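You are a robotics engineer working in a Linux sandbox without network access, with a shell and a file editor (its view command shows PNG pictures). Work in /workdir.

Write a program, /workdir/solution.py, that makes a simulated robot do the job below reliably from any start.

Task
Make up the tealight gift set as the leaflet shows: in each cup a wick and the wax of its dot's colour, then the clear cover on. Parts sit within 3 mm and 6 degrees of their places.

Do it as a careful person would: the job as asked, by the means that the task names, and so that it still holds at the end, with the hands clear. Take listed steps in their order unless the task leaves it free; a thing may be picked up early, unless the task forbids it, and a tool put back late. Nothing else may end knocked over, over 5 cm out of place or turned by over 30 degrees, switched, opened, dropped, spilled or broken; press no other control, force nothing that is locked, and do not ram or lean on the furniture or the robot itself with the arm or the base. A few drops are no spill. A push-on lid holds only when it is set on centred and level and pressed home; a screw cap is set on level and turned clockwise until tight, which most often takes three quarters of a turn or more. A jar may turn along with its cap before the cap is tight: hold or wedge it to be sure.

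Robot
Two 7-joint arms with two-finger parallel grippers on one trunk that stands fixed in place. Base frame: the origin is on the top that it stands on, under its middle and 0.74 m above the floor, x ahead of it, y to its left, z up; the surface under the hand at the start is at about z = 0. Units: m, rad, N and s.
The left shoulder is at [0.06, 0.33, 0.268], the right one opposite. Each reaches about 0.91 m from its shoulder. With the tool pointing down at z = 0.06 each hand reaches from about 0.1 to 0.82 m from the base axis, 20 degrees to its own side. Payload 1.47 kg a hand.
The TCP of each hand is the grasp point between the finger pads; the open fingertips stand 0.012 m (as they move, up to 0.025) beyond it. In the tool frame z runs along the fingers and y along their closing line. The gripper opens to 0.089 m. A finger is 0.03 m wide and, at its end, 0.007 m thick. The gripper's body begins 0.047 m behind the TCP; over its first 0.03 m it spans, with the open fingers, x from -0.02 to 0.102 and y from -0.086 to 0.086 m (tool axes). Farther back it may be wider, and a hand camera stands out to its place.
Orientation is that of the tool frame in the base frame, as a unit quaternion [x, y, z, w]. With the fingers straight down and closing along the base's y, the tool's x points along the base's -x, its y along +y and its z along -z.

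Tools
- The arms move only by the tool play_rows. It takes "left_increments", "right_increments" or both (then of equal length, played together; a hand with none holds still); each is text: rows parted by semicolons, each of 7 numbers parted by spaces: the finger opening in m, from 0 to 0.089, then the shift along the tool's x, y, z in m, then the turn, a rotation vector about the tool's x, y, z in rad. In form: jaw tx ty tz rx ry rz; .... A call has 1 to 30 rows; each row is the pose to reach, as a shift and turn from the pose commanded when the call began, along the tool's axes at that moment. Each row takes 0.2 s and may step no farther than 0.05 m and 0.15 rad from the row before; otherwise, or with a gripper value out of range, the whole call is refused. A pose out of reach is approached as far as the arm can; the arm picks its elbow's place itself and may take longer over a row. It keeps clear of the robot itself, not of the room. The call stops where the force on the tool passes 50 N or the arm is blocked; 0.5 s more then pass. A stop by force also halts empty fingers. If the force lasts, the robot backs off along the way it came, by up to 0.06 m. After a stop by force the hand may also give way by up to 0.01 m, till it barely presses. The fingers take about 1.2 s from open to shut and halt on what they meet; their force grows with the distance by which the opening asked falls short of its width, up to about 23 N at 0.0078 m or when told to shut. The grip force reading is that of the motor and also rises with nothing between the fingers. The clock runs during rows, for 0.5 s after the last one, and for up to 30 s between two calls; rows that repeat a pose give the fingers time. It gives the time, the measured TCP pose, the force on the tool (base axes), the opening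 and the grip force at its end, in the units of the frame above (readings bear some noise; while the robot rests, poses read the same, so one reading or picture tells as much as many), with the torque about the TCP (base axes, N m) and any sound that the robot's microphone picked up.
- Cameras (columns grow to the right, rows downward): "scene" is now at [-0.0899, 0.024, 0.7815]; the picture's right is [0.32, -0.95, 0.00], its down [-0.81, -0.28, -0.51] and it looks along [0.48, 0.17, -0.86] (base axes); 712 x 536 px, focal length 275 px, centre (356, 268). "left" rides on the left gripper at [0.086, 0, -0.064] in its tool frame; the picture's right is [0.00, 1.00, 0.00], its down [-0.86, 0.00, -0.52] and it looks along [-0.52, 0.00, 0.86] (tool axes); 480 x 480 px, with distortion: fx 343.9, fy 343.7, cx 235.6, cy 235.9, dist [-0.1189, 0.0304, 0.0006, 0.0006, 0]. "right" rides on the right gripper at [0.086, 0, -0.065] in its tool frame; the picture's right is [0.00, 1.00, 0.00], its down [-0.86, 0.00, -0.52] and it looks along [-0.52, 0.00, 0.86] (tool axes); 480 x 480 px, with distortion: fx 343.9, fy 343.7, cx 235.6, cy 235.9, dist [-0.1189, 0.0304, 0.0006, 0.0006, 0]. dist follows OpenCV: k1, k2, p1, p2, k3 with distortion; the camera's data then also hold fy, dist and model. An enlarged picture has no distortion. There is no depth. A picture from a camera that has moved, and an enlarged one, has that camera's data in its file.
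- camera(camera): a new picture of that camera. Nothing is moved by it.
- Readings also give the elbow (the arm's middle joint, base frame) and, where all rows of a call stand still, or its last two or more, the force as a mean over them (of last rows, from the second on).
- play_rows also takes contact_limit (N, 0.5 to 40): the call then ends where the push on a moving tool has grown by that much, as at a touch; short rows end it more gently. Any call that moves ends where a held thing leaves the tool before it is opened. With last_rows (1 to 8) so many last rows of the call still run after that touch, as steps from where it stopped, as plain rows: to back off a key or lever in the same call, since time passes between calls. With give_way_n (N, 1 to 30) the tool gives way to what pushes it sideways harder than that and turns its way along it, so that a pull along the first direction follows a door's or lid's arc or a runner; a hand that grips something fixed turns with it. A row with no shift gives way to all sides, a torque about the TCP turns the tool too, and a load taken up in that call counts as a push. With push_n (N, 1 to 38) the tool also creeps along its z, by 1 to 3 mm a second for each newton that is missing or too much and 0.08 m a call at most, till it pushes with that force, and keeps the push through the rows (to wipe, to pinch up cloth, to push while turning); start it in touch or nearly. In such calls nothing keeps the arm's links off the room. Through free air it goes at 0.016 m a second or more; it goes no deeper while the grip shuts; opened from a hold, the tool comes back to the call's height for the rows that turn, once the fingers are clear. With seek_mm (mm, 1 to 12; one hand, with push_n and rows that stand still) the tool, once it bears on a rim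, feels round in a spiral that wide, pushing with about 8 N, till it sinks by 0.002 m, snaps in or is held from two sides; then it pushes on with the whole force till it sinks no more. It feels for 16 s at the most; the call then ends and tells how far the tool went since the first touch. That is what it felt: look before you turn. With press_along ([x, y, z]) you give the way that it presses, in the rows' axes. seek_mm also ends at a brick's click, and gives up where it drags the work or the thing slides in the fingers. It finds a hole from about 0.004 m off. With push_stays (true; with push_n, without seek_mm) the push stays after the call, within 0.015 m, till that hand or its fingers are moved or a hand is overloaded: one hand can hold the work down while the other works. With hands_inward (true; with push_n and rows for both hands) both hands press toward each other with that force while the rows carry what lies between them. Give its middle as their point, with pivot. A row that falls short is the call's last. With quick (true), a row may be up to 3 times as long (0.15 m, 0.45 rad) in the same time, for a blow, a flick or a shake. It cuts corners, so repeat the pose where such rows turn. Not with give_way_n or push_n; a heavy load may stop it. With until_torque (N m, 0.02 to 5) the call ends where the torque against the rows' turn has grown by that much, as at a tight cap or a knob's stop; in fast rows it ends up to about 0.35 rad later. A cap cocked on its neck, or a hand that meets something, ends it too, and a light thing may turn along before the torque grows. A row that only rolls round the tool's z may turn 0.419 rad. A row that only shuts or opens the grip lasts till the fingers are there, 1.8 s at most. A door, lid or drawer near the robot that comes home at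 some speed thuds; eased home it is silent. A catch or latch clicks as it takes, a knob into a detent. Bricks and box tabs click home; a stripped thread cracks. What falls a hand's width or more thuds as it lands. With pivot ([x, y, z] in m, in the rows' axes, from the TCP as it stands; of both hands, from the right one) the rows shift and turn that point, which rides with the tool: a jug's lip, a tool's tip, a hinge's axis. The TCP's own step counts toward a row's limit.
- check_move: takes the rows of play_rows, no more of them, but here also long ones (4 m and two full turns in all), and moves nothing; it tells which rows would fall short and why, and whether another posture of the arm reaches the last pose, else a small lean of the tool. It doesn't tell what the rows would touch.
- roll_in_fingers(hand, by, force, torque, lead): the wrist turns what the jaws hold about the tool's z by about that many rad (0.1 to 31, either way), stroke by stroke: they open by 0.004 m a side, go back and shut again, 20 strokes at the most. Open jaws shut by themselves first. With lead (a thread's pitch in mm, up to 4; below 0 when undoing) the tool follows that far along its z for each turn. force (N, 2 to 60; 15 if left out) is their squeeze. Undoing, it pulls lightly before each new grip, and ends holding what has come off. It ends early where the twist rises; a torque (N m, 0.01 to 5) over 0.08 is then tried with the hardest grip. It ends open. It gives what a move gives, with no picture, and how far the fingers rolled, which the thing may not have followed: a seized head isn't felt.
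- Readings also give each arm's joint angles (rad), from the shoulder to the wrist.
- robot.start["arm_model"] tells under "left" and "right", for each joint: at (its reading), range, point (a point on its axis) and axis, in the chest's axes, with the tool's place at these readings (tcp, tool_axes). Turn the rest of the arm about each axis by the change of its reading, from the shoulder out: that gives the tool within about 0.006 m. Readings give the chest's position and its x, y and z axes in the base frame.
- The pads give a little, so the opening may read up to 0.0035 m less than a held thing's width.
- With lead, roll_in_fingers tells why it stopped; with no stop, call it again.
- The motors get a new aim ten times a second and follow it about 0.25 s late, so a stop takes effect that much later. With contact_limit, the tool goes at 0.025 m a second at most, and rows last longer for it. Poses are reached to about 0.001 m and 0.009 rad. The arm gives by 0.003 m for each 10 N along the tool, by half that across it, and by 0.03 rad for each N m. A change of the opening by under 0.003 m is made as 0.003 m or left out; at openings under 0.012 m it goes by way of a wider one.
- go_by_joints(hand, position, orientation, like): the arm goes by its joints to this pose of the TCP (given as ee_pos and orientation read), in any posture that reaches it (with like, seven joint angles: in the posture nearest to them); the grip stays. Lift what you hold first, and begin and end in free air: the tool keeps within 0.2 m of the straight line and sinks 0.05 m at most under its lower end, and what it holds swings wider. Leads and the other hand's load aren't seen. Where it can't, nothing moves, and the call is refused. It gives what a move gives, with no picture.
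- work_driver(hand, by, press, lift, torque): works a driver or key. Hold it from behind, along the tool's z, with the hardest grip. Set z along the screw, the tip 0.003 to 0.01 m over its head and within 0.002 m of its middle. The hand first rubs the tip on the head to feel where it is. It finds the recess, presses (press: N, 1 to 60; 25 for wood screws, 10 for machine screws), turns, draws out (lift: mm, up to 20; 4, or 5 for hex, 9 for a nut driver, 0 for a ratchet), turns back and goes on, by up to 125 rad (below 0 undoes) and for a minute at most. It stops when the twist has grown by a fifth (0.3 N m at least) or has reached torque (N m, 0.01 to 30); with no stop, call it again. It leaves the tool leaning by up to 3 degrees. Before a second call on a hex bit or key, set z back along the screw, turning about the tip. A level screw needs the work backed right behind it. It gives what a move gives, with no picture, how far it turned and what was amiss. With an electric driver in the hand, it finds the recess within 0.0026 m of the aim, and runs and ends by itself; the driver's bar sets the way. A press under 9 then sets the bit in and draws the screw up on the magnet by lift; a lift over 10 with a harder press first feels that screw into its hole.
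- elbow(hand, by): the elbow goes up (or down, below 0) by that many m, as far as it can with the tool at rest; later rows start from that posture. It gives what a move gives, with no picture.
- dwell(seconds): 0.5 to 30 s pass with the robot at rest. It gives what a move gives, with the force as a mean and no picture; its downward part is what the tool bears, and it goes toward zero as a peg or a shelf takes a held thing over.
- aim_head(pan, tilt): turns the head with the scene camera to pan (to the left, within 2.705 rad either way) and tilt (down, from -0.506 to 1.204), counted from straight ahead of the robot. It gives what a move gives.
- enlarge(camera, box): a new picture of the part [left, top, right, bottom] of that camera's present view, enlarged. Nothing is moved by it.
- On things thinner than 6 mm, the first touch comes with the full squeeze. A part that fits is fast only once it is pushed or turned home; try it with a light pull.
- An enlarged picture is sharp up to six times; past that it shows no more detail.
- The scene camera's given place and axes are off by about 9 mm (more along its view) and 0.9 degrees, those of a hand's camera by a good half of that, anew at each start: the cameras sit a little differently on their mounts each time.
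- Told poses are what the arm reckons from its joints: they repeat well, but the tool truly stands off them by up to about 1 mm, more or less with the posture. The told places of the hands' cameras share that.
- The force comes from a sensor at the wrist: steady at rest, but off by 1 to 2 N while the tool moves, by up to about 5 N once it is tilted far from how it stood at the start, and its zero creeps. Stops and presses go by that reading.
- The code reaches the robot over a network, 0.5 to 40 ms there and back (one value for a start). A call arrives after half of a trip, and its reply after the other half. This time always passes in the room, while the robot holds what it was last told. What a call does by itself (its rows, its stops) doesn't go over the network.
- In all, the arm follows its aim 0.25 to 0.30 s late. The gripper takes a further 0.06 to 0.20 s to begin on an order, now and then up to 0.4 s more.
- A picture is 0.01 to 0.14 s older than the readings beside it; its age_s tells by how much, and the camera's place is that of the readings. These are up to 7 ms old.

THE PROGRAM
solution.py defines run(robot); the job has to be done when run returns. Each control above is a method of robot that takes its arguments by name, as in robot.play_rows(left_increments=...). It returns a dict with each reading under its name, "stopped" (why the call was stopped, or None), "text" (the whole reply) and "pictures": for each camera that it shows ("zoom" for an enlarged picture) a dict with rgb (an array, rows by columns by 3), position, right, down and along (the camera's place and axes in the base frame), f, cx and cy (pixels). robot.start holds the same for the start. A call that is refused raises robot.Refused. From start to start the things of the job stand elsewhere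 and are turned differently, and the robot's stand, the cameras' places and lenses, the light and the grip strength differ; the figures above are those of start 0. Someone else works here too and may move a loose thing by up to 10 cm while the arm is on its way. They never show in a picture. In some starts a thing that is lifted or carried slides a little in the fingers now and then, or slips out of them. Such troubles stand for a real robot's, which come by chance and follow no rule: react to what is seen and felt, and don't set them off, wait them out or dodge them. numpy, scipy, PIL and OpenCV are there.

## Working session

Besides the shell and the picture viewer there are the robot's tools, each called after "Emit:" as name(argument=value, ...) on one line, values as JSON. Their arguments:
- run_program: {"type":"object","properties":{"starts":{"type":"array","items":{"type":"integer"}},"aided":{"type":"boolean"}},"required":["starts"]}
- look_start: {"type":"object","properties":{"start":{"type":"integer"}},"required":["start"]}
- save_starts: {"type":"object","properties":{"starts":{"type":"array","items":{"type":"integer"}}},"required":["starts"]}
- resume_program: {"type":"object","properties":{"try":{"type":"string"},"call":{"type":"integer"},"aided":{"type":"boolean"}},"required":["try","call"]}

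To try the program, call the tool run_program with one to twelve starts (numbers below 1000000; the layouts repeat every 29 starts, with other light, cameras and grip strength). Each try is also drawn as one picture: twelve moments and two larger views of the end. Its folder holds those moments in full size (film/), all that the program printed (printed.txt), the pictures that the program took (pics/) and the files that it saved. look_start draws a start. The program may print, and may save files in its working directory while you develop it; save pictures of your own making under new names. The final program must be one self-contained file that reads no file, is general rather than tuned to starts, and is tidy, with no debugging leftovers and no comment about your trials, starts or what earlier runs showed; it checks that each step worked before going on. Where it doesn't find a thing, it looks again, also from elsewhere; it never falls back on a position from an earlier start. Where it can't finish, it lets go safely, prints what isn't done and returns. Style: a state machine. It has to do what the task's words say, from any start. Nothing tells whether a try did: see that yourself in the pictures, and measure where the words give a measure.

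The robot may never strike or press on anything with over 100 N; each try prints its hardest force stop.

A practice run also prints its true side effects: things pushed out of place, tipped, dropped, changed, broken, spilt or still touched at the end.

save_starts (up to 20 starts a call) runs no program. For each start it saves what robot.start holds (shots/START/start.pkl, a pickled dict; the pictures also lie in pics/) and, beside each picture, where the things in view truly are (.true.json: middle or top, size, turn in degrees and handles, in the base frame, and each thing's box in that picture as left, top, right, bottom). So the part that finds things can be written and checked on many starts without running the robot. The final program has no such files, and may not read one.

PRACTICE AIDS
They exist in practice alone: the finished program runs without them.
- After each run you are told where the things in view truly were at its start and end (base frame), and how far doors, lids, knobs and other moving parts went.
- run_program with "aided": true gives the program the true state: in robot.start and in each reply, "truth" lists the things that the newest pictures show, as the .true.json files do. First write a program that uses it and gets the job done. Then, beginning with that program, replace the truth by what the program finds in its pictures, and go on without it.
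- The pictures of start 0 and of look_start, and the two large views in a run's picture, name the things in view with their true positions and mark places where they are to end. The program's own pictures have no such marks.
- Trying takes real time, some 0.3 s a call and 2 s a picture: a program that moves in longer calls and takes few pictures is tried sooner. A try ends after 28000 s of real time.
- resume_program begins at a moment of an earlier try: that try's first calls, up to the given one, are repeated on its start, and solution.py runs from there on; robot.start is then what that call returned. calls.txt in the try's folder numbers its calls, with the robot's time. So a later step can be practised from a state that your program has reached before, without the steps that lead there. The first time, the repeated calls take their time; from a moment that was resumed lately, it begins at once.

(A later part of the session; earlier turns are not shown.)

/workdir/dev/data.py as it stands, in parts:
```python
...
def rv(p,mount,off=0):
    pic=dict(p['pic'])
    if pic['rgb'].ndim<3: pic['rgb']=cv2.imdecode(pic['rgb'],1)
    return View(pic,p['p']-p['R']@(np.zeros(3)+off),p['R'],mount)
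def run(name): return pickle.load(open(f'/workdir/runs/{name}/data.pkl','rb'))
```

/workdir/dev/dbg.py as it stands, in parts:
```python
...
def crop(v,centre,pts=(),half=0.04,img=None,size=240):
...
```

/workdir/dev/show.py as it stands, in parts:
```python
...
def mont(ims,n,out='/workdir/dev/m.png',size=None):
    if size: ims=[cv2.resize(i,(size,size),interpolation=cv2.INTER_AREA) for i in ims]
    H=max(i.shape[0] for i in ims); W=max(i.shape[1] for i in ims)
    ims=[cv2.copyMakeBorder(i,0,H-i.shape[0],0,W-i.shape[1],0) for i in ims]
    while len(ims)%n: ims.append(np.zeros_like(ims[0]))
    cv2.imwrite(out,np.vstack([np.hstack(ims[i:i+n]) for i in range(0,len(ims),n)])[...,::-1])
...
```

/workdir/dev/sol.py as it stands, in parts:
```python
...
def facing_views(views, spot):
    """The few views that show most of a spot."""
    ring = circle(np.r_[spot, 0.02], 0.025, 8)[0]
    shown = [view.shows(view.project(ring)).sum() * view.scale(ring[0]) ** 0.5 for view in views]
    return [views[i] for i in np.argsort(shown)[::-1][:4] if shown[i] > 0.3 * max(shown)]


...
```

```bash
cd /workdir; sed -n 291,520p src/m_machine.py
```

```text
        stations = [(0.38 - 0.11 * ((i + self.sweeps) % 2), y, 0.29) for i, y in enumerate(np.linspace(-0.2, 0.7, 10))]
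        self.sweep, self.sweeps = [], self.sweeps + 1
        for station in stations[::1 if self.arm.place[1] < 0.25 else -1]:
            places = (station - axes @ CAMERA_PLACE)[None]
            pose = self.planner.easiest(places, axes[None], self.scene.crowding(self.spheres(WIDE_OPEN), places, axes[None], 0.01))
            if pose.joints is not None:
                self.sweep.append(self.view_from(pose))
        pose = find_holder(self.sweep)
        if self.colours is None:
            require(pose is not None, "the holder is not in sight")
            self.scene.holder = pose
            return self.calibrate
        fits = [track_holder(facing_views(self.sweep, guess[:2]), guess, self.scene.empty_pockets(), "cover" in self.begun, 0.004)
                for guess in [self.scene.holder] + ([] if pose is None else [np.r_[pose, 0]])]
        holder, share = max(fits, key=lambda fit: fit[1])
        self.note("holder", holder, [fit[1] for fit in fits])
        require(share > 0.4, "the holder is not in sight")
        self.scene.holder = holder
        return self.inspect if self.begun and not (self.held and self.held.kind == "cover") else self.take_stock

    def calibrate(self):
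        """Looks at the empty holder from all round, and at the fingers, to fit the camera's mount; reads the dots."""
        views = [view for view in self.sweep if holder_guesses(view)]
        self.map_obstacles()
        middle = placed(self.scene.holder, UP * 0.02)
        for yaw, lean in ((1.2, 0.5), (1.2, 0.0), (2.9, 0.1), (4.5, 0.0), (4.5, 0.5)):
            pose = self.planner.viewpoint(middle, self.spheres(WIDE_OPEN), (), 0.19, yaw + np.array([0, -0.4, 0.4]), lean + np.array([0, 0.3, -0.3]))
            if pose.joints is not None:
                views.append(self.view_from(pose))
        self.arm.grip(0.04)
        fingers = self.snap_between_fingers(views[-1].box_round(self.arm.place + 0.012 * self.arm.axes[:, 2], 0.042))
        mount = self.mount.copy()
        holder, share = calibrate(views, fingers, self.arm.width, self.mount, self.scene.holder)
        colours = [colour_at(views, dot) for dot in placed(holder, DOTS)]
        self.note("calibrated", holder, self.mount, share, colours)
        if share < 0.55 or set(colours) != set(WAXES):
            self.mount[:] = mount
            raise Setback("the holder and its dots don't read clearly")
        self.scene.holder, self.colours = np.r_[holder, 0], colours
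        pockets = np.argsort(columns(placed(holder, POCKETS))).tolist()
        self.steps = [*product(LAYERS, pockets), ("cover", None)]
        return self.take_stock

    def inspect(self):
        """Looks again at what has been assembled."""
        for pocket in [None] if "cover" in self.begun else range(4):
            self.examine(pocket)
        return self.take_stock

    def take_stock(self):
        """Finds the loose parts in the sweep; what it shows only faintly gets a closer look."""
        self.scene.loose, guesses = [part for part in self.scene.loose if part.kind == "wick"], []
        for kind in ("cover", *WAXES, "cup"):
            if self.missing(kind) > 0:
                guesses += [part for part in candidates(self.sweep, kind, WORK_AREA, self.taken)
                            if self.scene.to_holder(part.middle * [1, 1, 0]) > 0]
                self.adopt(part for part in guesses if part.kind == kind)
        self.map_obstacles()
        if self.held:
            return self.choose
        guesses += self.wicks_in(self.sweep, WORK_AREA)
        self.adopt(part for part in guesses if part.score > PLAIN_WICK)
        self.confirm(guesses, 7)
        return self.search_holder if any(self.missing(kind) > 0 for kind in SIZES) else self.choose

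    def search_holder(self):
        """Looks on and beside the holder for the parts that are still missing."""
        holder = self.scene.holder
        views = [view for x in (-0.05, 0.05) for view in self.look(placed(holder, [x, 0, 0.03]), 0.22)[0]]
        guesses = [part for kind in SIZES if self.missing(kind) > 0 for level in (0, 0.016, 0.028, 0.04)
                   for part in candidates(views, kind, holder[:2] + [[-0.14], [0.14]], lambda points: columns(points) < 0, level)]
        self.note("on holder", sorted(guesses, key=lambda part: -part.score)[:4])
        self.confirm([part for part in guesses if part.score > 0.5], 3)
        return self.choose

    def choose(self):
        """Takes up the first step that isn't done, and a part for it; what has strayed onto the holder comes first."""
        self.step = next((step for step in self.steps if step not in self.scene.seated), None)
        if self.step is None:
            return self.finish
        if self.held:
            return self.carry
        parts = [part for part in self.scene.loose if on_holder(part)]
        parts = parts or sorted((part for part in self.scene.loose if part.kind == self.kind(self.step)), key=lambda part: part.tilt)
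        require(parts, "no such part is in sight")
        self.part = parts[self.setbacks[self.step] // 2 % len(parts)]
        return self.locate

    def locate(self):
        """Measures the chosen part from close by."""
        found = self.closely(self.part)[0]
        self.scene.loose.remove(self.part)
        self.note("located", found)
        require(found.score > SURE[found.kind], "the part is not where it was")
        self.scene.loose.append(found)
        self.part = found
        return self.grasp

    def grasp(self):
        """Takes the part and lifts it."""
        arm, part = self.arm, self.part
        pose = self.planner.picking(part, self.seat(self.step))
        require(pose.joints is not None, "there is no room to take the part")
        self.note("pick", pose.place, pose.axes[:, 2], pose.cost, part.into(pose.place, pose.axes))
        arm.grip(approach_opening(part.kind))
        self.travel(self.planner.beside(pose, -APPROACH * pose.axes[:, 2]))
        shift, likeness = level_shift(self.snap(), part, 0.004)
        self.note("shift", shift, likeness)
        self.scene.loose.remove(part)
        require(likeness > 0.42, "the part has been moved")
        self.moved(arm.glide(pose.place + shift - 0.035 * pose.axes[:, 2], pose.axes))
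        arm.glide(pose.place + shift, pose.axes, contact_limit=3)
        require(np.linalg.norm(arm.place - pose.place - shift) < 0.003, "the fingers met something")
        if part.kind == "wick" and part.tilt > 1.45 and not by_disc(part.into(arm.place, arm.axes)):
            arm.shift(UP * -0.003, step=0.001, contact_limit=2.5)
            self.note("sunk", arm.place - pose.place - shift)
        arm.grip(max(PINCH_WIDTH[part.kind] - 0.005, 0))
        require(self.has_hold(part.kind), "the fingers missed the part")
        self.held = squeezed(part.shifted(shift).into(arm.place, arm.axes))
        self.begun.add(self.step[0])
        self.moved(arm.shift(UP * 0.02))
        self.moved(arm.shift(-0.04 * arm.axes[:, 2]))
        require(self.has_hold(part.kind), "the part slipped out")
        return self.carry

    def carry(self):
        """Brings the held part over its seat, and measures both in the same place."""
        seat = self.seat(self.step)
        pose = self.planner.seating(seat, self.held)
        if pose.joints is None:
            return self.set_down
        view = self.view_from(self.planner.hovering(pose, seat, self.held, self.spheres()))
        holder, share = track_holder([view], self.scene.holder, self.scene.empty_pockets())
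        self.note("holder", holder, share)
        require(share > 0.4, "the holder has been moved")
        self.scene.holder = holder
        box = view.box_round(self.load().middle, 0.05 if seat.kind == "cover" else 0.036)
        held = fit_held(self.snap_between_fingers(box), self.held)
        self.note("held", self.held, held)
        require(self.has_hold(held.kind), "the part slipped out")
        require(held.score > 0.5, "the part doesn't show clearly between the fingers", self.set_down)
        self.held = held
        return self.insert

    def insert(self):
        """Lowers the held part onto its seat and lets go."""
        arm, seat, (entry, push, short) = self.arm, self.seat(self.step), INSERTION[self.step[0]]
        axes = upright_along(self.load().up).T @ arm.axes
        if seat.kind == "cover":
            axes = rot("z", wrap(2 * (self.scene.holder[2] - flat_pose(self.load())[2])) / 2) @ axes
        aim = place = seat.foot - axes @ self.held.foot
        fingers = hand_spheres(arm.width)
        short += max(PLATFORM_TOP - (place[2] + fingers[:, :3] @ axes[2] - fingers[:, 3]).min(), 0)
        if seat.kind in WAXES:
            tip = placed(self.scene.holder, self.scene.seated["wick", self.step[1]].top)
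            aim = place + (tip - seat.foot) * [1, 1, 0]
        self.moved(arm.glide(aim + UP * (HOVER_LEVEL - seat.foot[2]), axes))
        for _ in range(2):
            self.moved(arm.glide(aim + UP * (entry + 0.005), axes, contact_limit=3))
        threaded = seat.kind not in WAXES or (arm.glide(aim + UP * (entry - 0.008), axes, step=0.003, contact_limit=push)
                                              and arm.glide(place + UP * (entry - 0.017), axes, step=0.003, contact_limit=push))
        if threaded:
            arm.glide(place - UP * 0.002, axes, step=0.003, contact_limit=push)
        self.note("inserted", arm.place - place, aim - place)
        for easing in ({"give_way_n": 2}, {"seek_mm": 4}) if seat.kind in ("cup", "cover") else ():
            if arm.place[2] - place[2] > short:
                arm.play(np.zeros((6, 6)), push_n=8, press_along=(-UP @ arm.axes).round(4).tolist(), **easing)
                self.note("sought", easing, arm.place - place)
        require(self.has_hold(seat.kind), "the part slipped out")
        require(arm.place[2] - place[2] < short, "the part doesn't go in", (self.carry, self.set_down)[self.setbacks[self.step] % 2])
        self.let_go()
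        return self.verify

    def verify(self):
        """Checks that the part sits on its seat."""
        self.examine(self.step[1])
        require(self.step in self.scene.seated, "the part doesn't sit right")
        self.planner.shunned.clear()
        return self.choose

    def set_down(self):
        """Leaves the held part on a free spot, from where it can be taken anew."""
        pose = self.planner.setting_down(self.planner.rests(self.held.kind), self.held)
        require(pose.joints is not None, "there is no room to set the part down")
        self.note("set down", pose.place, pose.axes[:, 2], pose.cost, self.held.out_of(pose.place, pose.axes))
        self.travel(self.planner.beside(pose, UP * 0.05))
        self.moved(self.arm.glide(pose.place + UP * 0.012, pose.axes))
        self.arm.glide(pose.place - UP * 0.008, pose.axes, step=0.002, contact_limit=2)
        self.note("touched", self.arm.place - pose.place)
        part = self.held.out_of(pose.place, pose.axes)
        self.let_go()
        if part.kind != "cover" and part.tilt < 0.8:
            part = Part(part.kind, np.r_[part.foot[:2], part.lowest])
        self.scene.loose.append(part)
        self.part = part
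        self.relays[self.step] += 1
        require(self.relays[self.step] <= MOST_RELAYS, "the part can't be taken so that it goes on its seat", self.finish)
        return self.locate if self.step and part.kind == self.kind(self.step) else self.choose

    def recover(self, then):
        """Gets the hand clear after a setback."""
        if self.goal:
            self.planner.shunned.append(self.goal)
        if self.held and not self.has_hold(self.held.kind):
            self.held, then = None, then if then == self.finish else self.survey
        if not self.held:
            self.arm.grip(min(max(self.arm.jaw, self.arm.width + 0.008), WIDE_OPEN))
        if self.arm.place[2] < 0.1:
            self.arm.shift(UP * 0.03)
            self.arm.shift(UP * 0.01 - 0.03 * self.arm.axes[:, 2])
        return then

    def finish(self):
        """Sets down what is still held and takes the hand away."""
        if self.held:
            self.set_down()
        places, axes = np.array([[0.3, 0.3, 0.32]]), pointing(np.pi)[None]
        self.travel(self.planner.easiest(places, axes, np.zeros(1)))

    def note(self, *args):
        pass


def run(robot):
    Machine(robot).run()
```

```bash
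cd /workdir/dev; cat spy.py lg.py v1.py toff.py data.py; ls ../runs | grep 018; W=200 python3 lg.py 'SETBACK|stop:' 018_start213 018_start230 | head -40
```

```text
import pickle, time, traceback
np.set_printoptions(precision=4, suppress=True, linewidth=250)
NAMES={'deep metal cup':'cup','pressed wax blank':'wax','waxed wick':'wick','clear cover':'cover','tealight holder':'holder'}
CAP=3000
class SpyRobot:
    def __init__(s,robot,log): s.r=robot; s.start=robot.start; s.Refused=robot.Refused; s.log=log; s.truth=[]; s.n=0; s.last=robot.start
    def __getattr__(s,name):
        def call(**k):
            s.n+=1
            try: o=getattr(s.r,name)(**k)
            except s.Refused as e: print(f'   #{s.n} {name} REFUSED',e,k if name!='play_rows' else '',file=s.log); raise
            if o.get('truth') is not None and name in('camera','enlarge'): s.truth=[t for t in o['truth'] if 'size' in t]
            if name in('camera','enlarge'): s.pic=o['pictures']['left' if name=='camera' else 'zoom']
            else: s.last=o
            snd=[l for l in o['text'].split('\n') if 'sound' in l.lower() or 'microphone' in l.lower()]
            if (o.get('stopped') and 'as much as was asked' not in o['stopped']) or snd or 'seek_mm' in k: print(f'   #{s.n} {name} stop:',str(o.get('stopped'))[:130],snd,'p',o.get('left_ee_pos'),'F',o.get('left_wrist_force'),'w',o.get('left_grip_width'),[l for l in o['text'].split('\n') if not l.startswith(('left_','right_','clock','chest','head'))] if 'seek_mm' in k else '',file=s.log)
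            return o
        return call
class SpyMachine(Machine):
    def __init__(s,robot):
        s.log=open('log.txt','w',buffering=1); s.data=[]; s.state=None; s.t0=time.time()
        super().__init__(SpyRobot(robot,s.log))
        for n in 'make_room survey calibrate take_stock seek_wicks choose locate grasp carry insert verify inspect search_holder set_down recover finish'.split():
            if hasattr(s,n): setattr(s,n,s.wrap(n,getattr(s,n)))
    def wrap(s,n,f):
        def g(*a):
            s.state=n; s.data.append(dict(state=n,step=s.step,call=s.robot.n,part=s.pk(s.part),held=s.pk(s.held),holder=s.scene.holder,loose=[s.pk(p) for p in s.scene.loose],seated={k:s.pk(p) for k,p in s.scene.seated.items()},pics=[],colours=s.colours))
            if n!='choose': print(f'[{n}] {s.step} call {s.robot.n} clock {s.robot.last["clock"]:.0f} real {time.time()-s.t0:.0f} cpu {time.process_time():.0f}',file=s.log)
            if time.time()-s.t0>CAP: raise KeyboardInterrupt
            try: r=f(*a)
            except Exception as e: print('  !! SETBACK' if isinstance(e,(Setback,s.robot.Refused)) else traceback.format_exc(),e,'w',s.arm.width,file=s.log); raise
            if n in('take_stock','seek_wicks','search_holder') and r==s.choose:
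                T=[t for d in s.data[-5:] for p in d['pics'] for t in p['truth']]
                print('      loose',len(s.scene.loose),'missing',[k for k in SIZES if s.missing(k)>0],[s.fmt(p,T) for p in s.scene.loose if p.tilt>0.1 or 'err' not in s.fmt(p,T)],file=s.log)
            return r
        return g
    def travel(s,goal):
        q0=s.arm.joints
        try: super().travel(goal)
        finally:
            if goal.joints is not None:
                r=s.arm.row_to(goal.place,goal.axes); d=np.abs(s.arm.joints-goal.joints)[3:].max()
                s.data[-1].setdefault('moves',[]).append((q0,goal.joints,s.arm.joints,goal.place,goal.axes,r))
                if d>1.3 or s.arm.joints[3]>3.12 or np.linalg.norm(r[:3])>0.004 or np.linalg.norm(r[3:])>0.02: print('   travel to',goal.place,'left',r,'q',s.arm.joints.round(2),'plan',goal.joints.round(2),file=s.log)
    def dump(s):
        if time.time()-getattr(s,'td',s.t0)>600: s.td=time.time(); s.save()
    def save(s): pickle.dump(dict(data=s.data,mount=s.mount,start={k:v for k,v in s.robot.start.items() if k!='pictures'}),open('data.pkl','wb'))
    def pk(s,p): return p and (p.kind,p.foot,p.axes,p.score)
    def snap(s,box=None):
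        p0,R0=s.arm.place,s.arm.axes; v=super().snap(box); creep=s.arm.row_to(p0,R0)
        pic=dict(s.robot.pic); pic['rgb']=cv2.imencode('.png',pic['rgb'])[1]
        s.data[-1]['pics'].append(dict(pic=pic,p=s.arm.place,R=s.arm.axes,w=s.arm.width,truth=s.robot.truth,box=box,creep=creep,held=s.pk(s.held)))
        return v
    def fmt(s,a,T=None):
        if isinstance(a,list): return '['+', '.join(s.fmt(x) for x in a)+']'
        if isinstance(a,Part):
            k='wax' if a.kind in WAXES else a.kind
            T=[t for t in (T or s.robot.truth) if NAMES.get(t['name'])==k]
            x=min(T,key=lambda t:np.linalg.norm(a.middle-t['centre'])) if T else None
            e=f" err{((a.middle-x['centre'])*1000).round(1)} t{x['tilt']}" if x and np.linalg.norm(a.middle-x['centre'])<0.02 else ''
            return f"<{a.kind} {(a.middle*1000).round(1)} up{a.up.round(2)} t{np.degrees(a.tilt):.0f} s{a.score:.2f}{e}>"
        if isinstance(a,float): return f'{a:.3f}'
        return str(a)
    def note(s,*a):
        extra=''
        if a[0] in('holder','calibrated'): extra=[(t['centre'],t['yaw']) for t in s.robot.truth if 'holder' in t['name']]
        if a[0]=='held': extra='world '+s.fmt(a[1].out_of(s.arm.place,s.arm.axes))+s.fmt(a[2].out_of(s.arm.place,s.arm.axes))
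        print('  ',*[s.fmt(x) for x in a],extra,file=s.log)
def run(robot):
    m=SpyMachine(robot)
    try: m.run()
    except KeyboardInterrupt: print('CAP')
    finally: m.save()
    print('calls',m.robot.n,'real',round(time.time()-m.t0))
import sys,re
# usage: lg.py run pattern  -> lines matching pattern with the step
for name in sys.argv[2:]:
    step=''; print('==',name)
    for l in open(f'/workdir/runs/{name}/log.txt'):
        m=re.match(r"\[(\w+)\] (None|\('\w+', \w+\)) call (\d+)",l)
        if m: step=m[1][:4]+re.sub(r"[(', )]",'',m[2])+'#'+m[3]
        if re.search(sys.argv[1],l): print(step,re.sub(r'\s+',' ',l).replace(' up[0. 0. 1.]','').replace('[ ','[')[:int(__import__('os').environ.get('W',230))])
from data import *
from show import mont
import sys
def pics(name,call,n=3,size=330,sel=None):
    D=run(name); d=[d for d in D['data'] if d['call']==call and d['pics']][0]
    return D,d,[rv(p,D['mount']) for p in d['pics']]
if __name__=='__main__':
    ims=[]
    for a in sys.argv[2:]:
        name,call,*idx=a.split(':'); D,d,V=pics(name,int(call))
        ims+=[V[int(i)].rgb for i in idx[0].split(',')] if idx else [v.rgb for v in V]
    mont(ims,4,size=int(sys.argv[1]))
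from data import *
import sol
def machine(name,call,state=None):
    """offline machine at a recorded state"""
    D=run(name); L=D['data']; i=[k for k,d in enumerate(L) if d['call']==call and (state is None or d['state']==state)][0]; d=L[i]
    m=Machine(type('R',(),dict(start=D['start']))); m.mount[:]=D['mount']
    m.sweep=[rv(p,m.mount) for p in [e for e in L[:i] if e['state']=='survey' and len(e['pics'])>5][-1]['pics']]
    sc=m.scene; sc.holder=d['holder']; m.colours=d['colours']; m.step=d['step']
    st=[e for e in L[:i+1] if e['state']=='choose'][-1]
    sc.loose=[Part(*p) for p in [e for e in L[:i+1] if e['state']=='choose' and L[L.index(e)-1]['state'] in('take_stock','search_holder')][-1]['loose']] if 0 else [Part(*p) for p in d['loose']]
    sc.seated={k:Part(*p) for k,p in d['seated'].items()}
    j=max(k for k in range(i+1) if L[k]['state']=='choose' and L[k-1]['state'] in('take_stock','search_holder'))
    keep=sc.loose; sc.loose=[Part(*p) for p in L[j]['loose']]; m.map_obstacles(); sc.loose=keep
    if d['part']: m.part=min(sc.loose,key=lambda p:np.linalg.norm(p.foot-d['part'][1])) if sc.loose else None
    m.held=d['held'] and Part(*d['held'])
    q=[mv for e in L[:i] for mv in e.get('moves',[])][-1][2]; m.arm.joints=q; m.arm.place,m.arm.axes=(v[0] for v in m.arm.model.forward(q)[:2])
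    return m,d
if __name__=='__main__':
    for a in sys.argv[1:]:
        name,call=a.split(':'); m,d=machine(name,int(call),'grasp'); t=time.time()
        pose=m.planner.picking(m.part,m.seat(m.step)); print(a,m.part.middle,pose.place,pose.cost,None if pose.joints is None else (pose.axes[:,2],pose.joints),round(time.time()-t))
        if pose.joints is not None:
            m.arm.width=approach_opening(m.part.kind)
            r=m.planner.route(m.planner.beside(pose,-APPROACH*pose.axes[:,2]),m.spheres()); print('route',r and len(r), r and m.planner.path(r)[0][::6].round(2).tolist())
import sys; sys.path.insert(0,'/workdir/dev')
from dbg import *
import glob,os
def rv(p,mount,off=0):
    pic=dict(p['pic'])
    if pic['rgb'].ndim<3: pic['rgb']=cv2.imdecode(pic['rgb'],1)
    return View(pic,p['p']-p['R']@(np.zeros(3)+off),p['R'],mount)
def run(name): return pickle.load(open(f'/workdir/runs/{name}/data.pkl','rb'))
018_start203
018_start205
018_start206
018_start207
018_start209
018_start210
018_start212
018_start213
018_start221
018_start223
018_start224
018_start230
== 018_start213
grascup3#80  #91 play_rows stop: stopped in row 3 (left hand): the held thing left the tool; the commanded pose is now the measured one [] p [0.3532, 0.4979, 0.1022] F [-0.1, -0.4, -0.8] w 0.0356 
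grascup3#80  !! SETBACK the move was cut short w 0.0356 
carrcoverNone#679  #680 play_rows stop: stopped in row 17 (left hand): the held thing left the tool; the commanded pose is now the measured one [] p [0.2072, 0.0656, 0.1941] F [0.3, -0.2, 0.3] w 0.0468 
carrcoverNone#679  !! SETBACK the move was cut short w 0.0468 
searcoverNone#719  !! SETBACK no such part is in sight w 0.0888 
searcoverNone#769  !! SETBACK no such part is in sight w 0.0888 
searcoverNone#821  !! SETBACK no such part is in sight w 0.0888 
searcoverNone#872  !! SETBACK no such part is in sight w 0.0888 
searcoverNone#919  !! SETBACK no such part is in sight w 0.0888 
searcoverNone#968  !! SETBACK no such part is in sight w 0.0888 
searcoverNone#1020  !! SETBACK no such part is in sight w 0.0888 
searcoverNone#1072  !! SETBACK no such part is in sight w 0.0888 
== 018_start230
carrwick1#286  #287 play_rows stop: stopped in row 6 (left hand): the held thing left the tool; the commanded pose is now the measured one [] p [0.3872, 0.4397, 0.1406] F [-0.6, 1.2, 0.8] w 0.0 
carrwick1#286  !! SETBACK the move was cut short w 0.0 
graswick3#442  #452 play_rows stop: stopped in row 2 (left hand): the held thing left the tool; the commanded pose is now the measured one [] p [0.481, 0.5094, 0.0542] F [-0.2, 1.2, 0.5] w 0.0 
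graswick3#442  !! SETBACK the move was cut short w 0.0 
graswick3#526  #537 play_rows stop: stopped in row 2 (left hand): the held thing left the tool; the commanded pose is now the measured one [] p [0.4733, 0.509, 0.0536] F [-0.2, 0.8, 0.8] w 0.0 
graswick3#526  !! SETBACK the move was cut short w 0.0 
carrcoverNone#882  #883 play_rows stop: stopped in row 12 (left hand): the held thing left the tool; the commanded pose is now the measured one [] p [0.2961, 0.0937, 0.161] F [-0.7, 1.4, 0.6] w 0.0476 
carrcoverNone#882  !! SETBACK the move was cut short w 0.0476 
searcoverNone#926  !! SETBACK no such part is in sight w 0.0884 
searcoverNone#977  !! SETBACK no such part is in sight w 0.0884 
survcoverNone#991  !! SETBACK the holder is not in sight w 0.0884 
searcoverNone#1055  !! SETBACK no such part is in sight w 0.0884 
searcoverNone#1109  !! SETBACK no such part is in sight w 0.0884 
searcoverNone#1159  !! SETBACK no such part is in sight w 0.0884 
searcoverNone#1206  !! SETBACK no such part is in sight w 0.0884 
searcoverNone#1255  !! SETBACK no such part is in sight w 0.0884 
```

```bash
cd /workdir/dev; W=260 python3 lg.py '.' 018_start213 | sed -n '/locacoverNone/,+32p' | head -40; ls ../runs/018_start213; cat dbg.py show.py
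```

```text
locacoverNone#662 [locate] ('cover', None) call 662 clock 1016 real 1454 cpu 213 
locacoverNone#662  located <cover [348.3 -25.7 32. ] t0 s0.79 err[-1.7 0.3 0. ] t0> 
grascoverNone#668 [grasp] ('cover', None) call 668 clock 1025 real 1461 cpu 214 
grascoverNone#668  pick [0.3483 -0.0204 0.0562] [-0.0002 -0.2955 -0.9553] 0.153 <cover [-2.1 0. 24.7] up[0.3 0. -0.96] t163 s0.79> 
grascoverNone#668  shift [0.0013 0.0001 0. ] 0.724 
carrcoverNone#679 [carry] ('cover', None) call 679 clock 1041 real 1473 cpu 214 
carrcoverNone#679  #680 play_rows stop: stopped in row 17 (left hand): the held thing left the tool; the commanded pose is now the measured one [] p [0.2072, 0.0656, 0.1941] F [0.3, -0.2, 0.3] w 0.0468 
carrcoverNone#679  travel to [0.1335 0.0908 0.157 ] left [0.0638 0.0303 0.0494 -0.0418 0.1289 0.3174] q [0.87 -0.45 0.1 2.56 0.18 1.16 -2.18] plan [1.51 -0.58 -0.42 2.73 0.02 1.13 -2.21] 
carrcoverNone#679  !! SETBACK the move was cut short w 0.0468 
recocoverNone#680 [recover] ('cover', None) call 680 clock 1045 real 1476 cpu 214 
survcoverNone#682 [survey] ('cover', None) call 682 clock 1047 real 1477 cpu 214 
survcoverNone#682  holder [0.1919 0.1897 2.9143 -0. ] [0.606, 0.555] [([0.193, 0.194, 0.012], 167.0)] 
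inspcoverNone#713 [inspect] ('cover', None) call 713 clock 1086 real 1505 cpu 216 
inspcoverNone#713  examined ('cover', None) 0.730 None None 
takecoverNone#719 [take_stock] ('cover', None) call 719 clock 1096 real 1513 cpu 217 
searcoverNone#719 [search_holder] ('cover', None) call 719 clock 1096 real 1522 cpu 226 
searcoverNone#719  on holder [<cover [107.9 93.6 43.5] t0 s0.27>, <cover [124.9 96.1 55.5] t0 s0.23>, <cover [140.1 121.9 32. ] t0 s0.22>, <cover [61.1 249.1 74.5] t0 s0.18>] 
searcoverNone#719  loose 0 missing ['cover'] [] 
searcoverNone#719  !! SETBACK no such part is in sight w 0.0888 
recocoverNone#731 [recover] ('cover', None) call 731 clock 1122 real 1543 cpu 232 
survcoverNone#733 [survey] ('cover', None) call 733 clock 1129 real 1545 cpu 232 
survcoverNone#733  holder [0.1921 0.1898 2.9123 0.0004] [0.621, 0.637] [([0.193, 0.194, 0.012], 167.0)] 
inspcoverNone#763 [inspect] ('cover', None) call 763 clock 1162 real 1568 cpu 234 
inspcoverNone#763  examined ('cover', None) 0.676 None None 
takecoverNone#769 [take_stock] ('cover', None) call 769 clock 1173 real 1575 cpu 235 
searcoverNone#769 [search_holder] ('cover', None) call 769 clock 1173 real 1582 cpu 242 
searcoverNone#769  on holder [<cover [98.1 86.7 32. ] t0 s0.32>, <cover [112.8 96.9 46.5] t0 s0.25>, <cover [259.6 145.4 43.5] t0 s0.18>, <cover [152.1 129.7 39. ] t0 s0.18>] 
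searcoverNone#769  loose 0 missing ['cover'] [] 
searcoverNone#769  !! SETBACK no such part is in sight w 0.0888 
recocoverNone#781 [recover] ('cover', None) call 781 clock 1198 real 1600 cpu 247 
survcoverNone#783 [survey] ('cover', None) call 783 clock 1204 real 1603 cpu 247 
survcoverNone#783  holder [0.1917 0.1902 2.9137 -0.0007] [0.583, 0.616] [([0.193, 0.194, 0.012], 167.0)] 
inspcoverNone#815 [inspect] ('cover', None) call 815 clock 1237 real 1626 cpu 249 
calls.txt
data.pkl
film
film.png
log.txt
pics
printed.txt
solution.py
import sys,time,pickle; sys.path.insert(0,'/workdir/dev')
import show
from sol import *
np.set_printoptions(precision=4,suppress=True,linewidth=200)
def crop(v,centre,pts=(),half=0.04,img=None,size=240):
    c=v.project(np.array(centre)); h=half*v.scale(np.array(centre)); k=size/(2*h)
    M=np.array([[k,0,size/2-k*c[0]],[0,k,size/2-k*c[1]]])
    im=cv2.warpAffine(v.rgb if img is None else np.dstack([np.clip(img,0,255)]*3).astype(np.uint8),M,(size,size),flags=cv2.INTER_LINEAR)
    for P,col in pts:
        if len(P):
            for u in v.project(np.array(P))*k+M[:,2]:
                if (u>=0).all() and (u<size-1).all(): im[int(u[1]):int(u[1])+2,int(u[0]):int(u[0])+2]=col
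    return im
def rimpts(p,v):
    a,b=rims(p.kind,p.foot[None],p.axes[None],v.place)
    return np.vstack([a[0][0] if p.kind=='cup' else a[0][a[2]],b[0][b[2]],[p.top]])
KINDS={'deep metal cup':'cup','pressed wax blank':'cream','waxed wick':'wick','clear cover':'cover'}
def curvepts(p,v):
    a=part_curves(p.kind,p.foot[None],p.axes[None],v.place); return a[0][a[2]]
import sys,pickle,cv2,numpy as np,glob
def load(s):
    return pickle.load(open(sorted(glob.glob(f'/workdir/runs/00[78]_start{s}/data.pkl'))[-1],'rb'))
def mont(ims,n,out='/workdir/dev/m.png',size=None):
    if size: ims=[cv2.resize(i,(size,size),interpolation=cv2.INTER_AREA) for i in ims]
    H=max(i.shape[0] for i in ims); W=max(i.shape[1] for i in ims)
    ims=[cv2.copyMakeBorder(i,0,H-i.shape[0],0,W-i.shape[1],0) for i in ims]
    while len(ims)%n: ims.append(np.zeros_like(ims[0]))
    cv2.imwrite(out,np.vstack([np.hstack(ims[i:i+n]) for i in range(0,len(ims),n)])[...,::-1])
if __name__=='__main__':
    D=load(sys.argv[1]); tags=sys.argv[2].split(',')
    mont([d['pic']['rgb'] for d in D['data'] if d['tag'] in tags],int(sys.argv[3]),size=int(sys.argv[4]) if len(sys.argv)>4 else None)
```

```bash
cd /workdir/dev; cat > t7.py <<'E'
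from data import *
from show import mont
ims=[]
for name,call in (('018_start213',719),('018_start230',926)):
    D=run(name); d=[d for d in D['data'] if d['call']==call and d['pics']][0]
    for p in d['pics'][:4]:
        ims.append(rv(p,D['mount']).rgb)
    print([t for p in d['pics'] for t in p['truth'] if 'cover' in t['name']][:1])
mont(ims,4,size=400)
E
python3 t7.py
```

```text
[{'name': 'clear cover', 'centre': [0.228, 0.061, 0.036], 'size': [0.209, 0.053, 0.046], 'yaw': 167.0, 'tilt': 90, 'foot_top_z': [0.009, 0.062]}]
[{'name': 'clear cover', 'centre': [0.346, 0.108, 0.034], 'size': [0.209, 0.053, 0.046], 'yaw': -52.0, 'tilt': 93, 'foot_top_z': [0.0, 0.068]}]
```

View /workdir/dev/m.png

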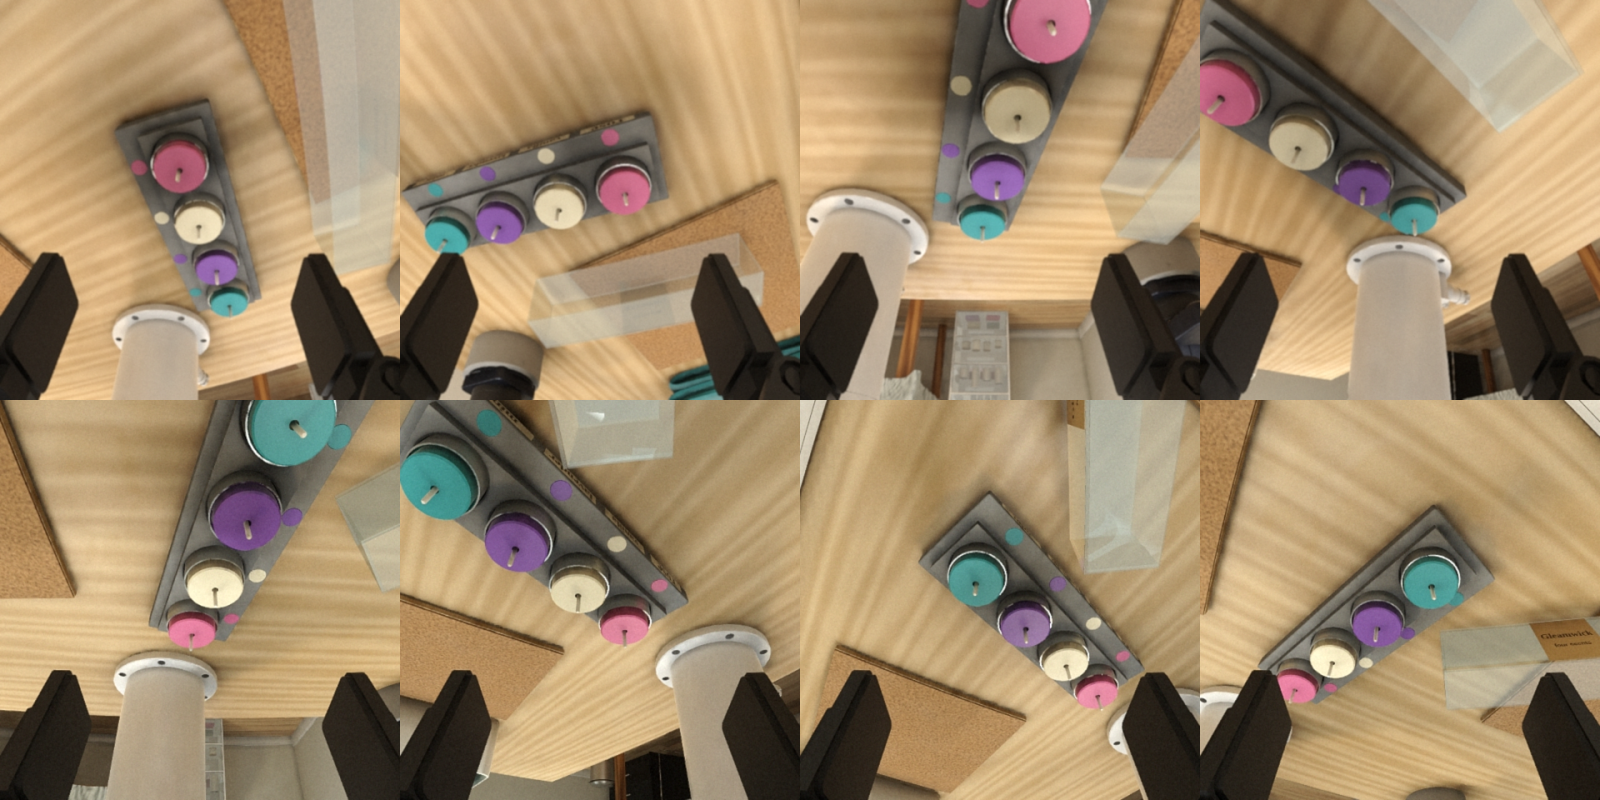

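```bash
cd /workdir/dev; cp -r ../src src_bak6; cat > t7.py <<'E'
from data import *
from show import mont
ims=[]
for name,c,calls in (('018_start213',[0.228,0.061,0.036],(682,781+2)),('018_start230',[0.346,0.108,0.034],(885,928+12))):
    D=run(name); L=[d for d in D['data'] if d['state']=='survey' and d['pics']]
    print([d['call'] for d in L])
    for d in (L[-1],L[-3]):
        V=facing_views([rv(p,D['mount']) for p in d['pics']],np.array(c[:2]))
        for v in V[:2]:
            ims.append(crop(v,c,half=0.125,size=330)); 
    for d in (L[-1],L[-3]):
        V=facing_views([rv(p,D['mount']) for p in d['pics']],np.array(c[:2]))
        for v in V[:2]:
            ims.append(crop(v,c,half=0.125,size=330,img=v.warmth*250)); 
mont(ims,4)
E
python3 t7.py
```

```text
[5, 93, 682, 733, 783, 835, 886, 933, 982, 1035]
[5, 289, 456, 541, 885, 940, 991, 1022, 1070, 1123, 1173, 1220]
```

View /workdir/dev/m.png

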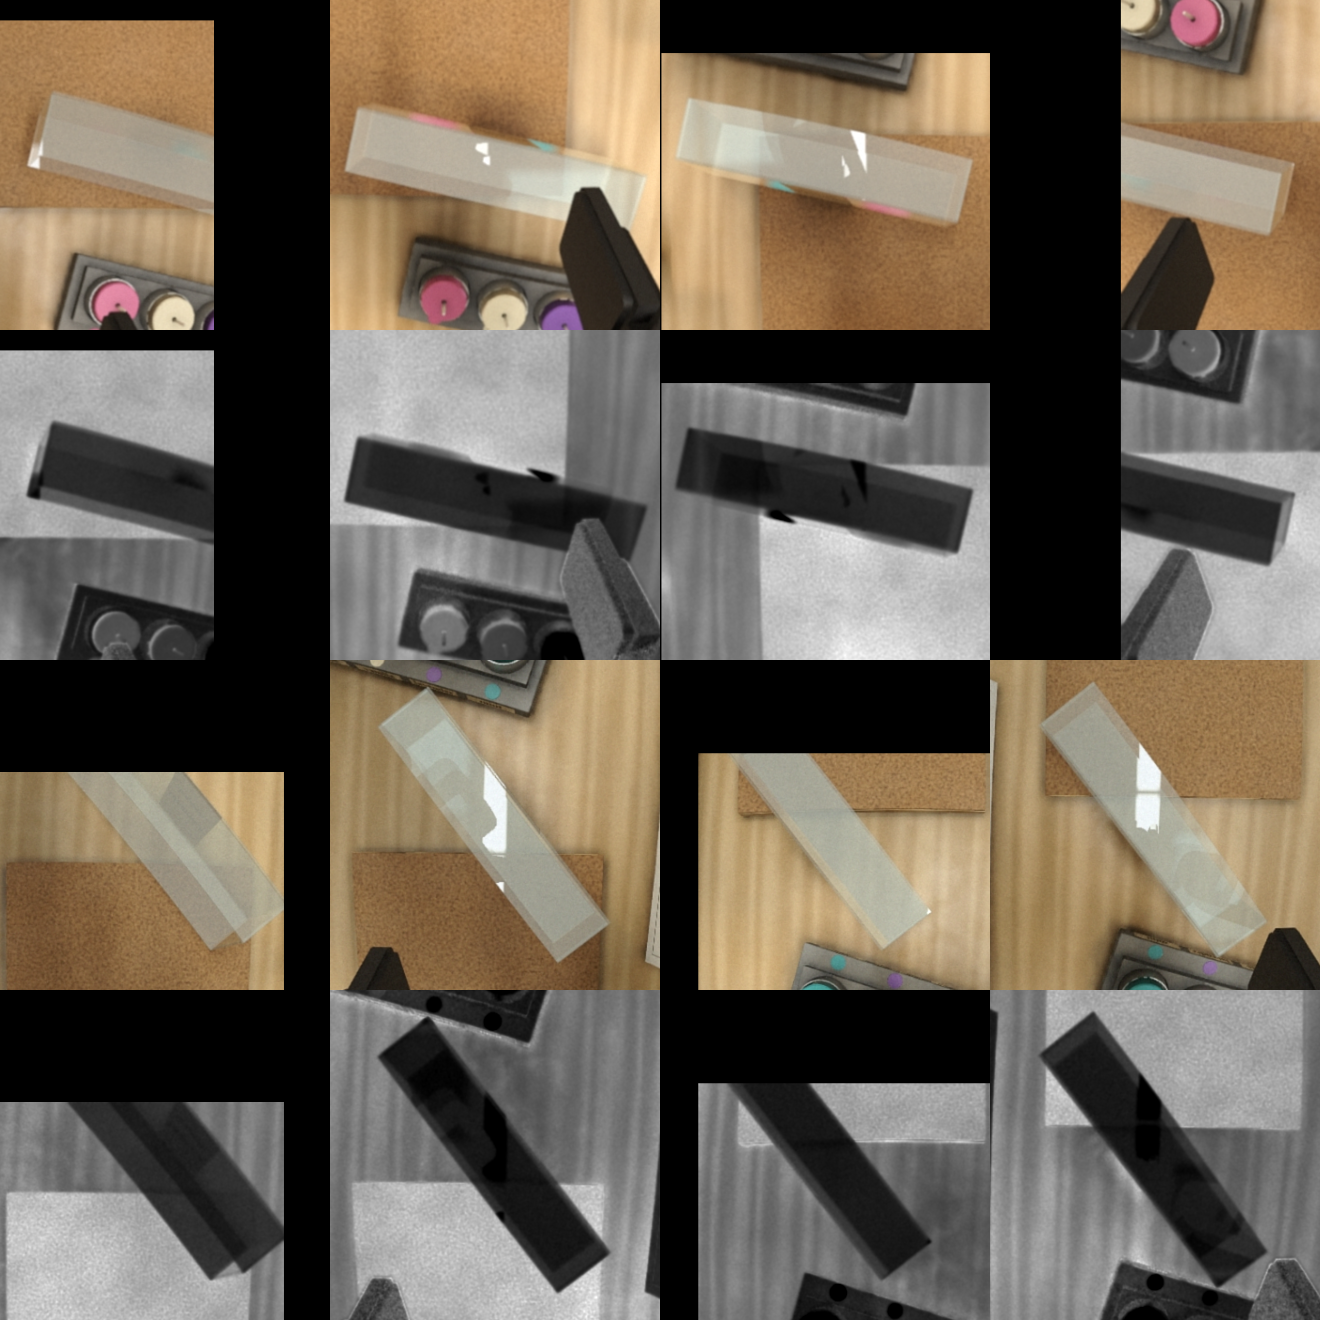

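```bash
cd /workdir/dev; cat ed.py; grep -n "foot_height" ../src/*.py; grep -n "polish\|step_across\|flat_pose\|loop(" ../src/*.py | cut -c1-140; cat tver7.py | head -30
```

```text
def sub(p,old,new,cnt=1):
    p='/workdir/src/'+p.replace('.py','')+'.py'; s=open(p).read(); assert s.count(old)>=1,(p,old); open(p,'w').write(s.replace(old,new,cnt))
def between(p,a,b,new):
    p='/workdir/src/'+p.replace('.py','')+'.py'; s=open(p).read(); i=s.index(a); j=s.index(b,i) if b else len(s); open(p,'w').write(s[:i]+new+s[j:])
../src/a_head.py:137:        return self.foot[2] - foot_height(self.kind, self.up[2])
../src/a_head.py:160:def foot_height(kind, rise):
../src/d_parts.py:139:    lowest = feet[:, 2] - foot_height(kind, axes[:, 2, 2])
../src/d_parts.py:161:    feet[:, 2] = foot_height(kind, axes[:, 2, 2])
../src/f_wicks.py:21:    heights = foot_height("wick", axes[:, 2, 2])
../src/l_plan.py:237:        feet[:, 2] = spots[:, 2] + foot_height(kind, np.cos(tilt))
../src/g_room.py:71:def polish(score, pose, reach, steps=2):
../src/g_room.py:86:def step_across(views, images, poses, inner, outer):
../src/g_room.py:99:def loop(half_x, half_y, z, grow, corner=0.0):
../src/g_room.py:105:def flat_pose(part):
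../src/g_room.py:117:            return np.vstack([loop(COVER_HALF_LENGTH, radius, level + height, grow, 0.004)[[*range(10), *range(18, 48)]
../src/g_room.py:120:        score, found = polish(lambda poses: step_across(views, images, poses, inner, outer), pose, shift)
../src/g_room.py:124:    ink = step_across(views, [view.light for view in views], flat_pose(cover)[None],
../src/g_room.py:188:        return step_across(views, grey, poses, loop(*LEAFLET, 0, -0.004), loop(*LEAFLET, 0, 0.004))
../src/g_room.py:191:        rim = loop(*BASKET, BASKET_RIM, -0.0015, 0.03)
../src/g_room.py:192:        return sum(step_across(views, bright, poses, rim, loop(*BASKET, BASKET_RIM, grow, 0.03)) for grow in (-0.006, 0
../src/g_room.py:195:    score, pose = polish(leaflet_score, guess, 0.012, 3)
../src/g_room.py:201:    score, pose = max((polish(rim_score, guess, 0.006, 3) for guess in guesses), key=lambda fit: fit[0])
../src/m_machine.py:62:        part = fit_cover(views, flat_pose(guess), 0.008)
../src/m_machine.py:440:            axes = rot("z", wrap(2 * (self.scene.holder[2] - flat_pose(self.load())[2])) / 2) @ axes
from data import *
import multiprocessing as mp, sys
cv2.setNumThreads(1)
def job(name):
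    D=run(name); out=[]
    for d,e in zip(D['data'],D['data'][1:]):
        if d['state']!='verify' or not d['pics'] or d['step'][0] not in sys.argv[2].split(','): continue
        step=d['step']; V=[rv(p,D['mount']) for p in d['pics']]
        Z=[v for v,p in zip(V,d['pics']) if p['box']] or V
        kind=d['colours'][step[1]] if step[0]=='wax' else step[0]
        seat=Part(kind,np.array([0 if kind=='cover' else POCKET_X[step[1]],0,SEAT_LEVEL[step[0]]])).out_of(*frame_of(e['holder']))
        hidden=SEAT_LEVEL['cup']+SIZES['cup'][1] if kind in WAXES else PLATFORM_TOP+0.002
        p=refit([v.above(hidden) for v in Z],seat,0.002,0.02 if kind=='cover' else 0.08)
        out.append((name[-3:],d['call'],kind,step in e['seated'],round(p.score,2),round(np.linalg.norm(p.middle-seat.middle)*1000,1),round(p.tilt,3),round(float(blotchiness(Z,p)),3) if kind in('cup','cream') else ''))
    return out
with mp.Pool(2) as pool: R=sum(pool.map(job,sorted(os.path.basename(n) for n in glob.glob('/workdir/runs/'+sys.argv[1]))),[])
for k in ('cup','wick',*WAXES,'cover'):
    r=[x for x in R if x[2]==k]
    if not r: continue
    print(k,len(r),'score',np.percentile([x[4] for x in r],[0,10,50]),'dist',np.percentile([x[5] for x in r],[50,90,100]),'tilt',np.percentile([x[6] for x in r],[50,90,100]))
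    for x in r:
        if not x[3] or k=='cover': print('  ',*x)
```

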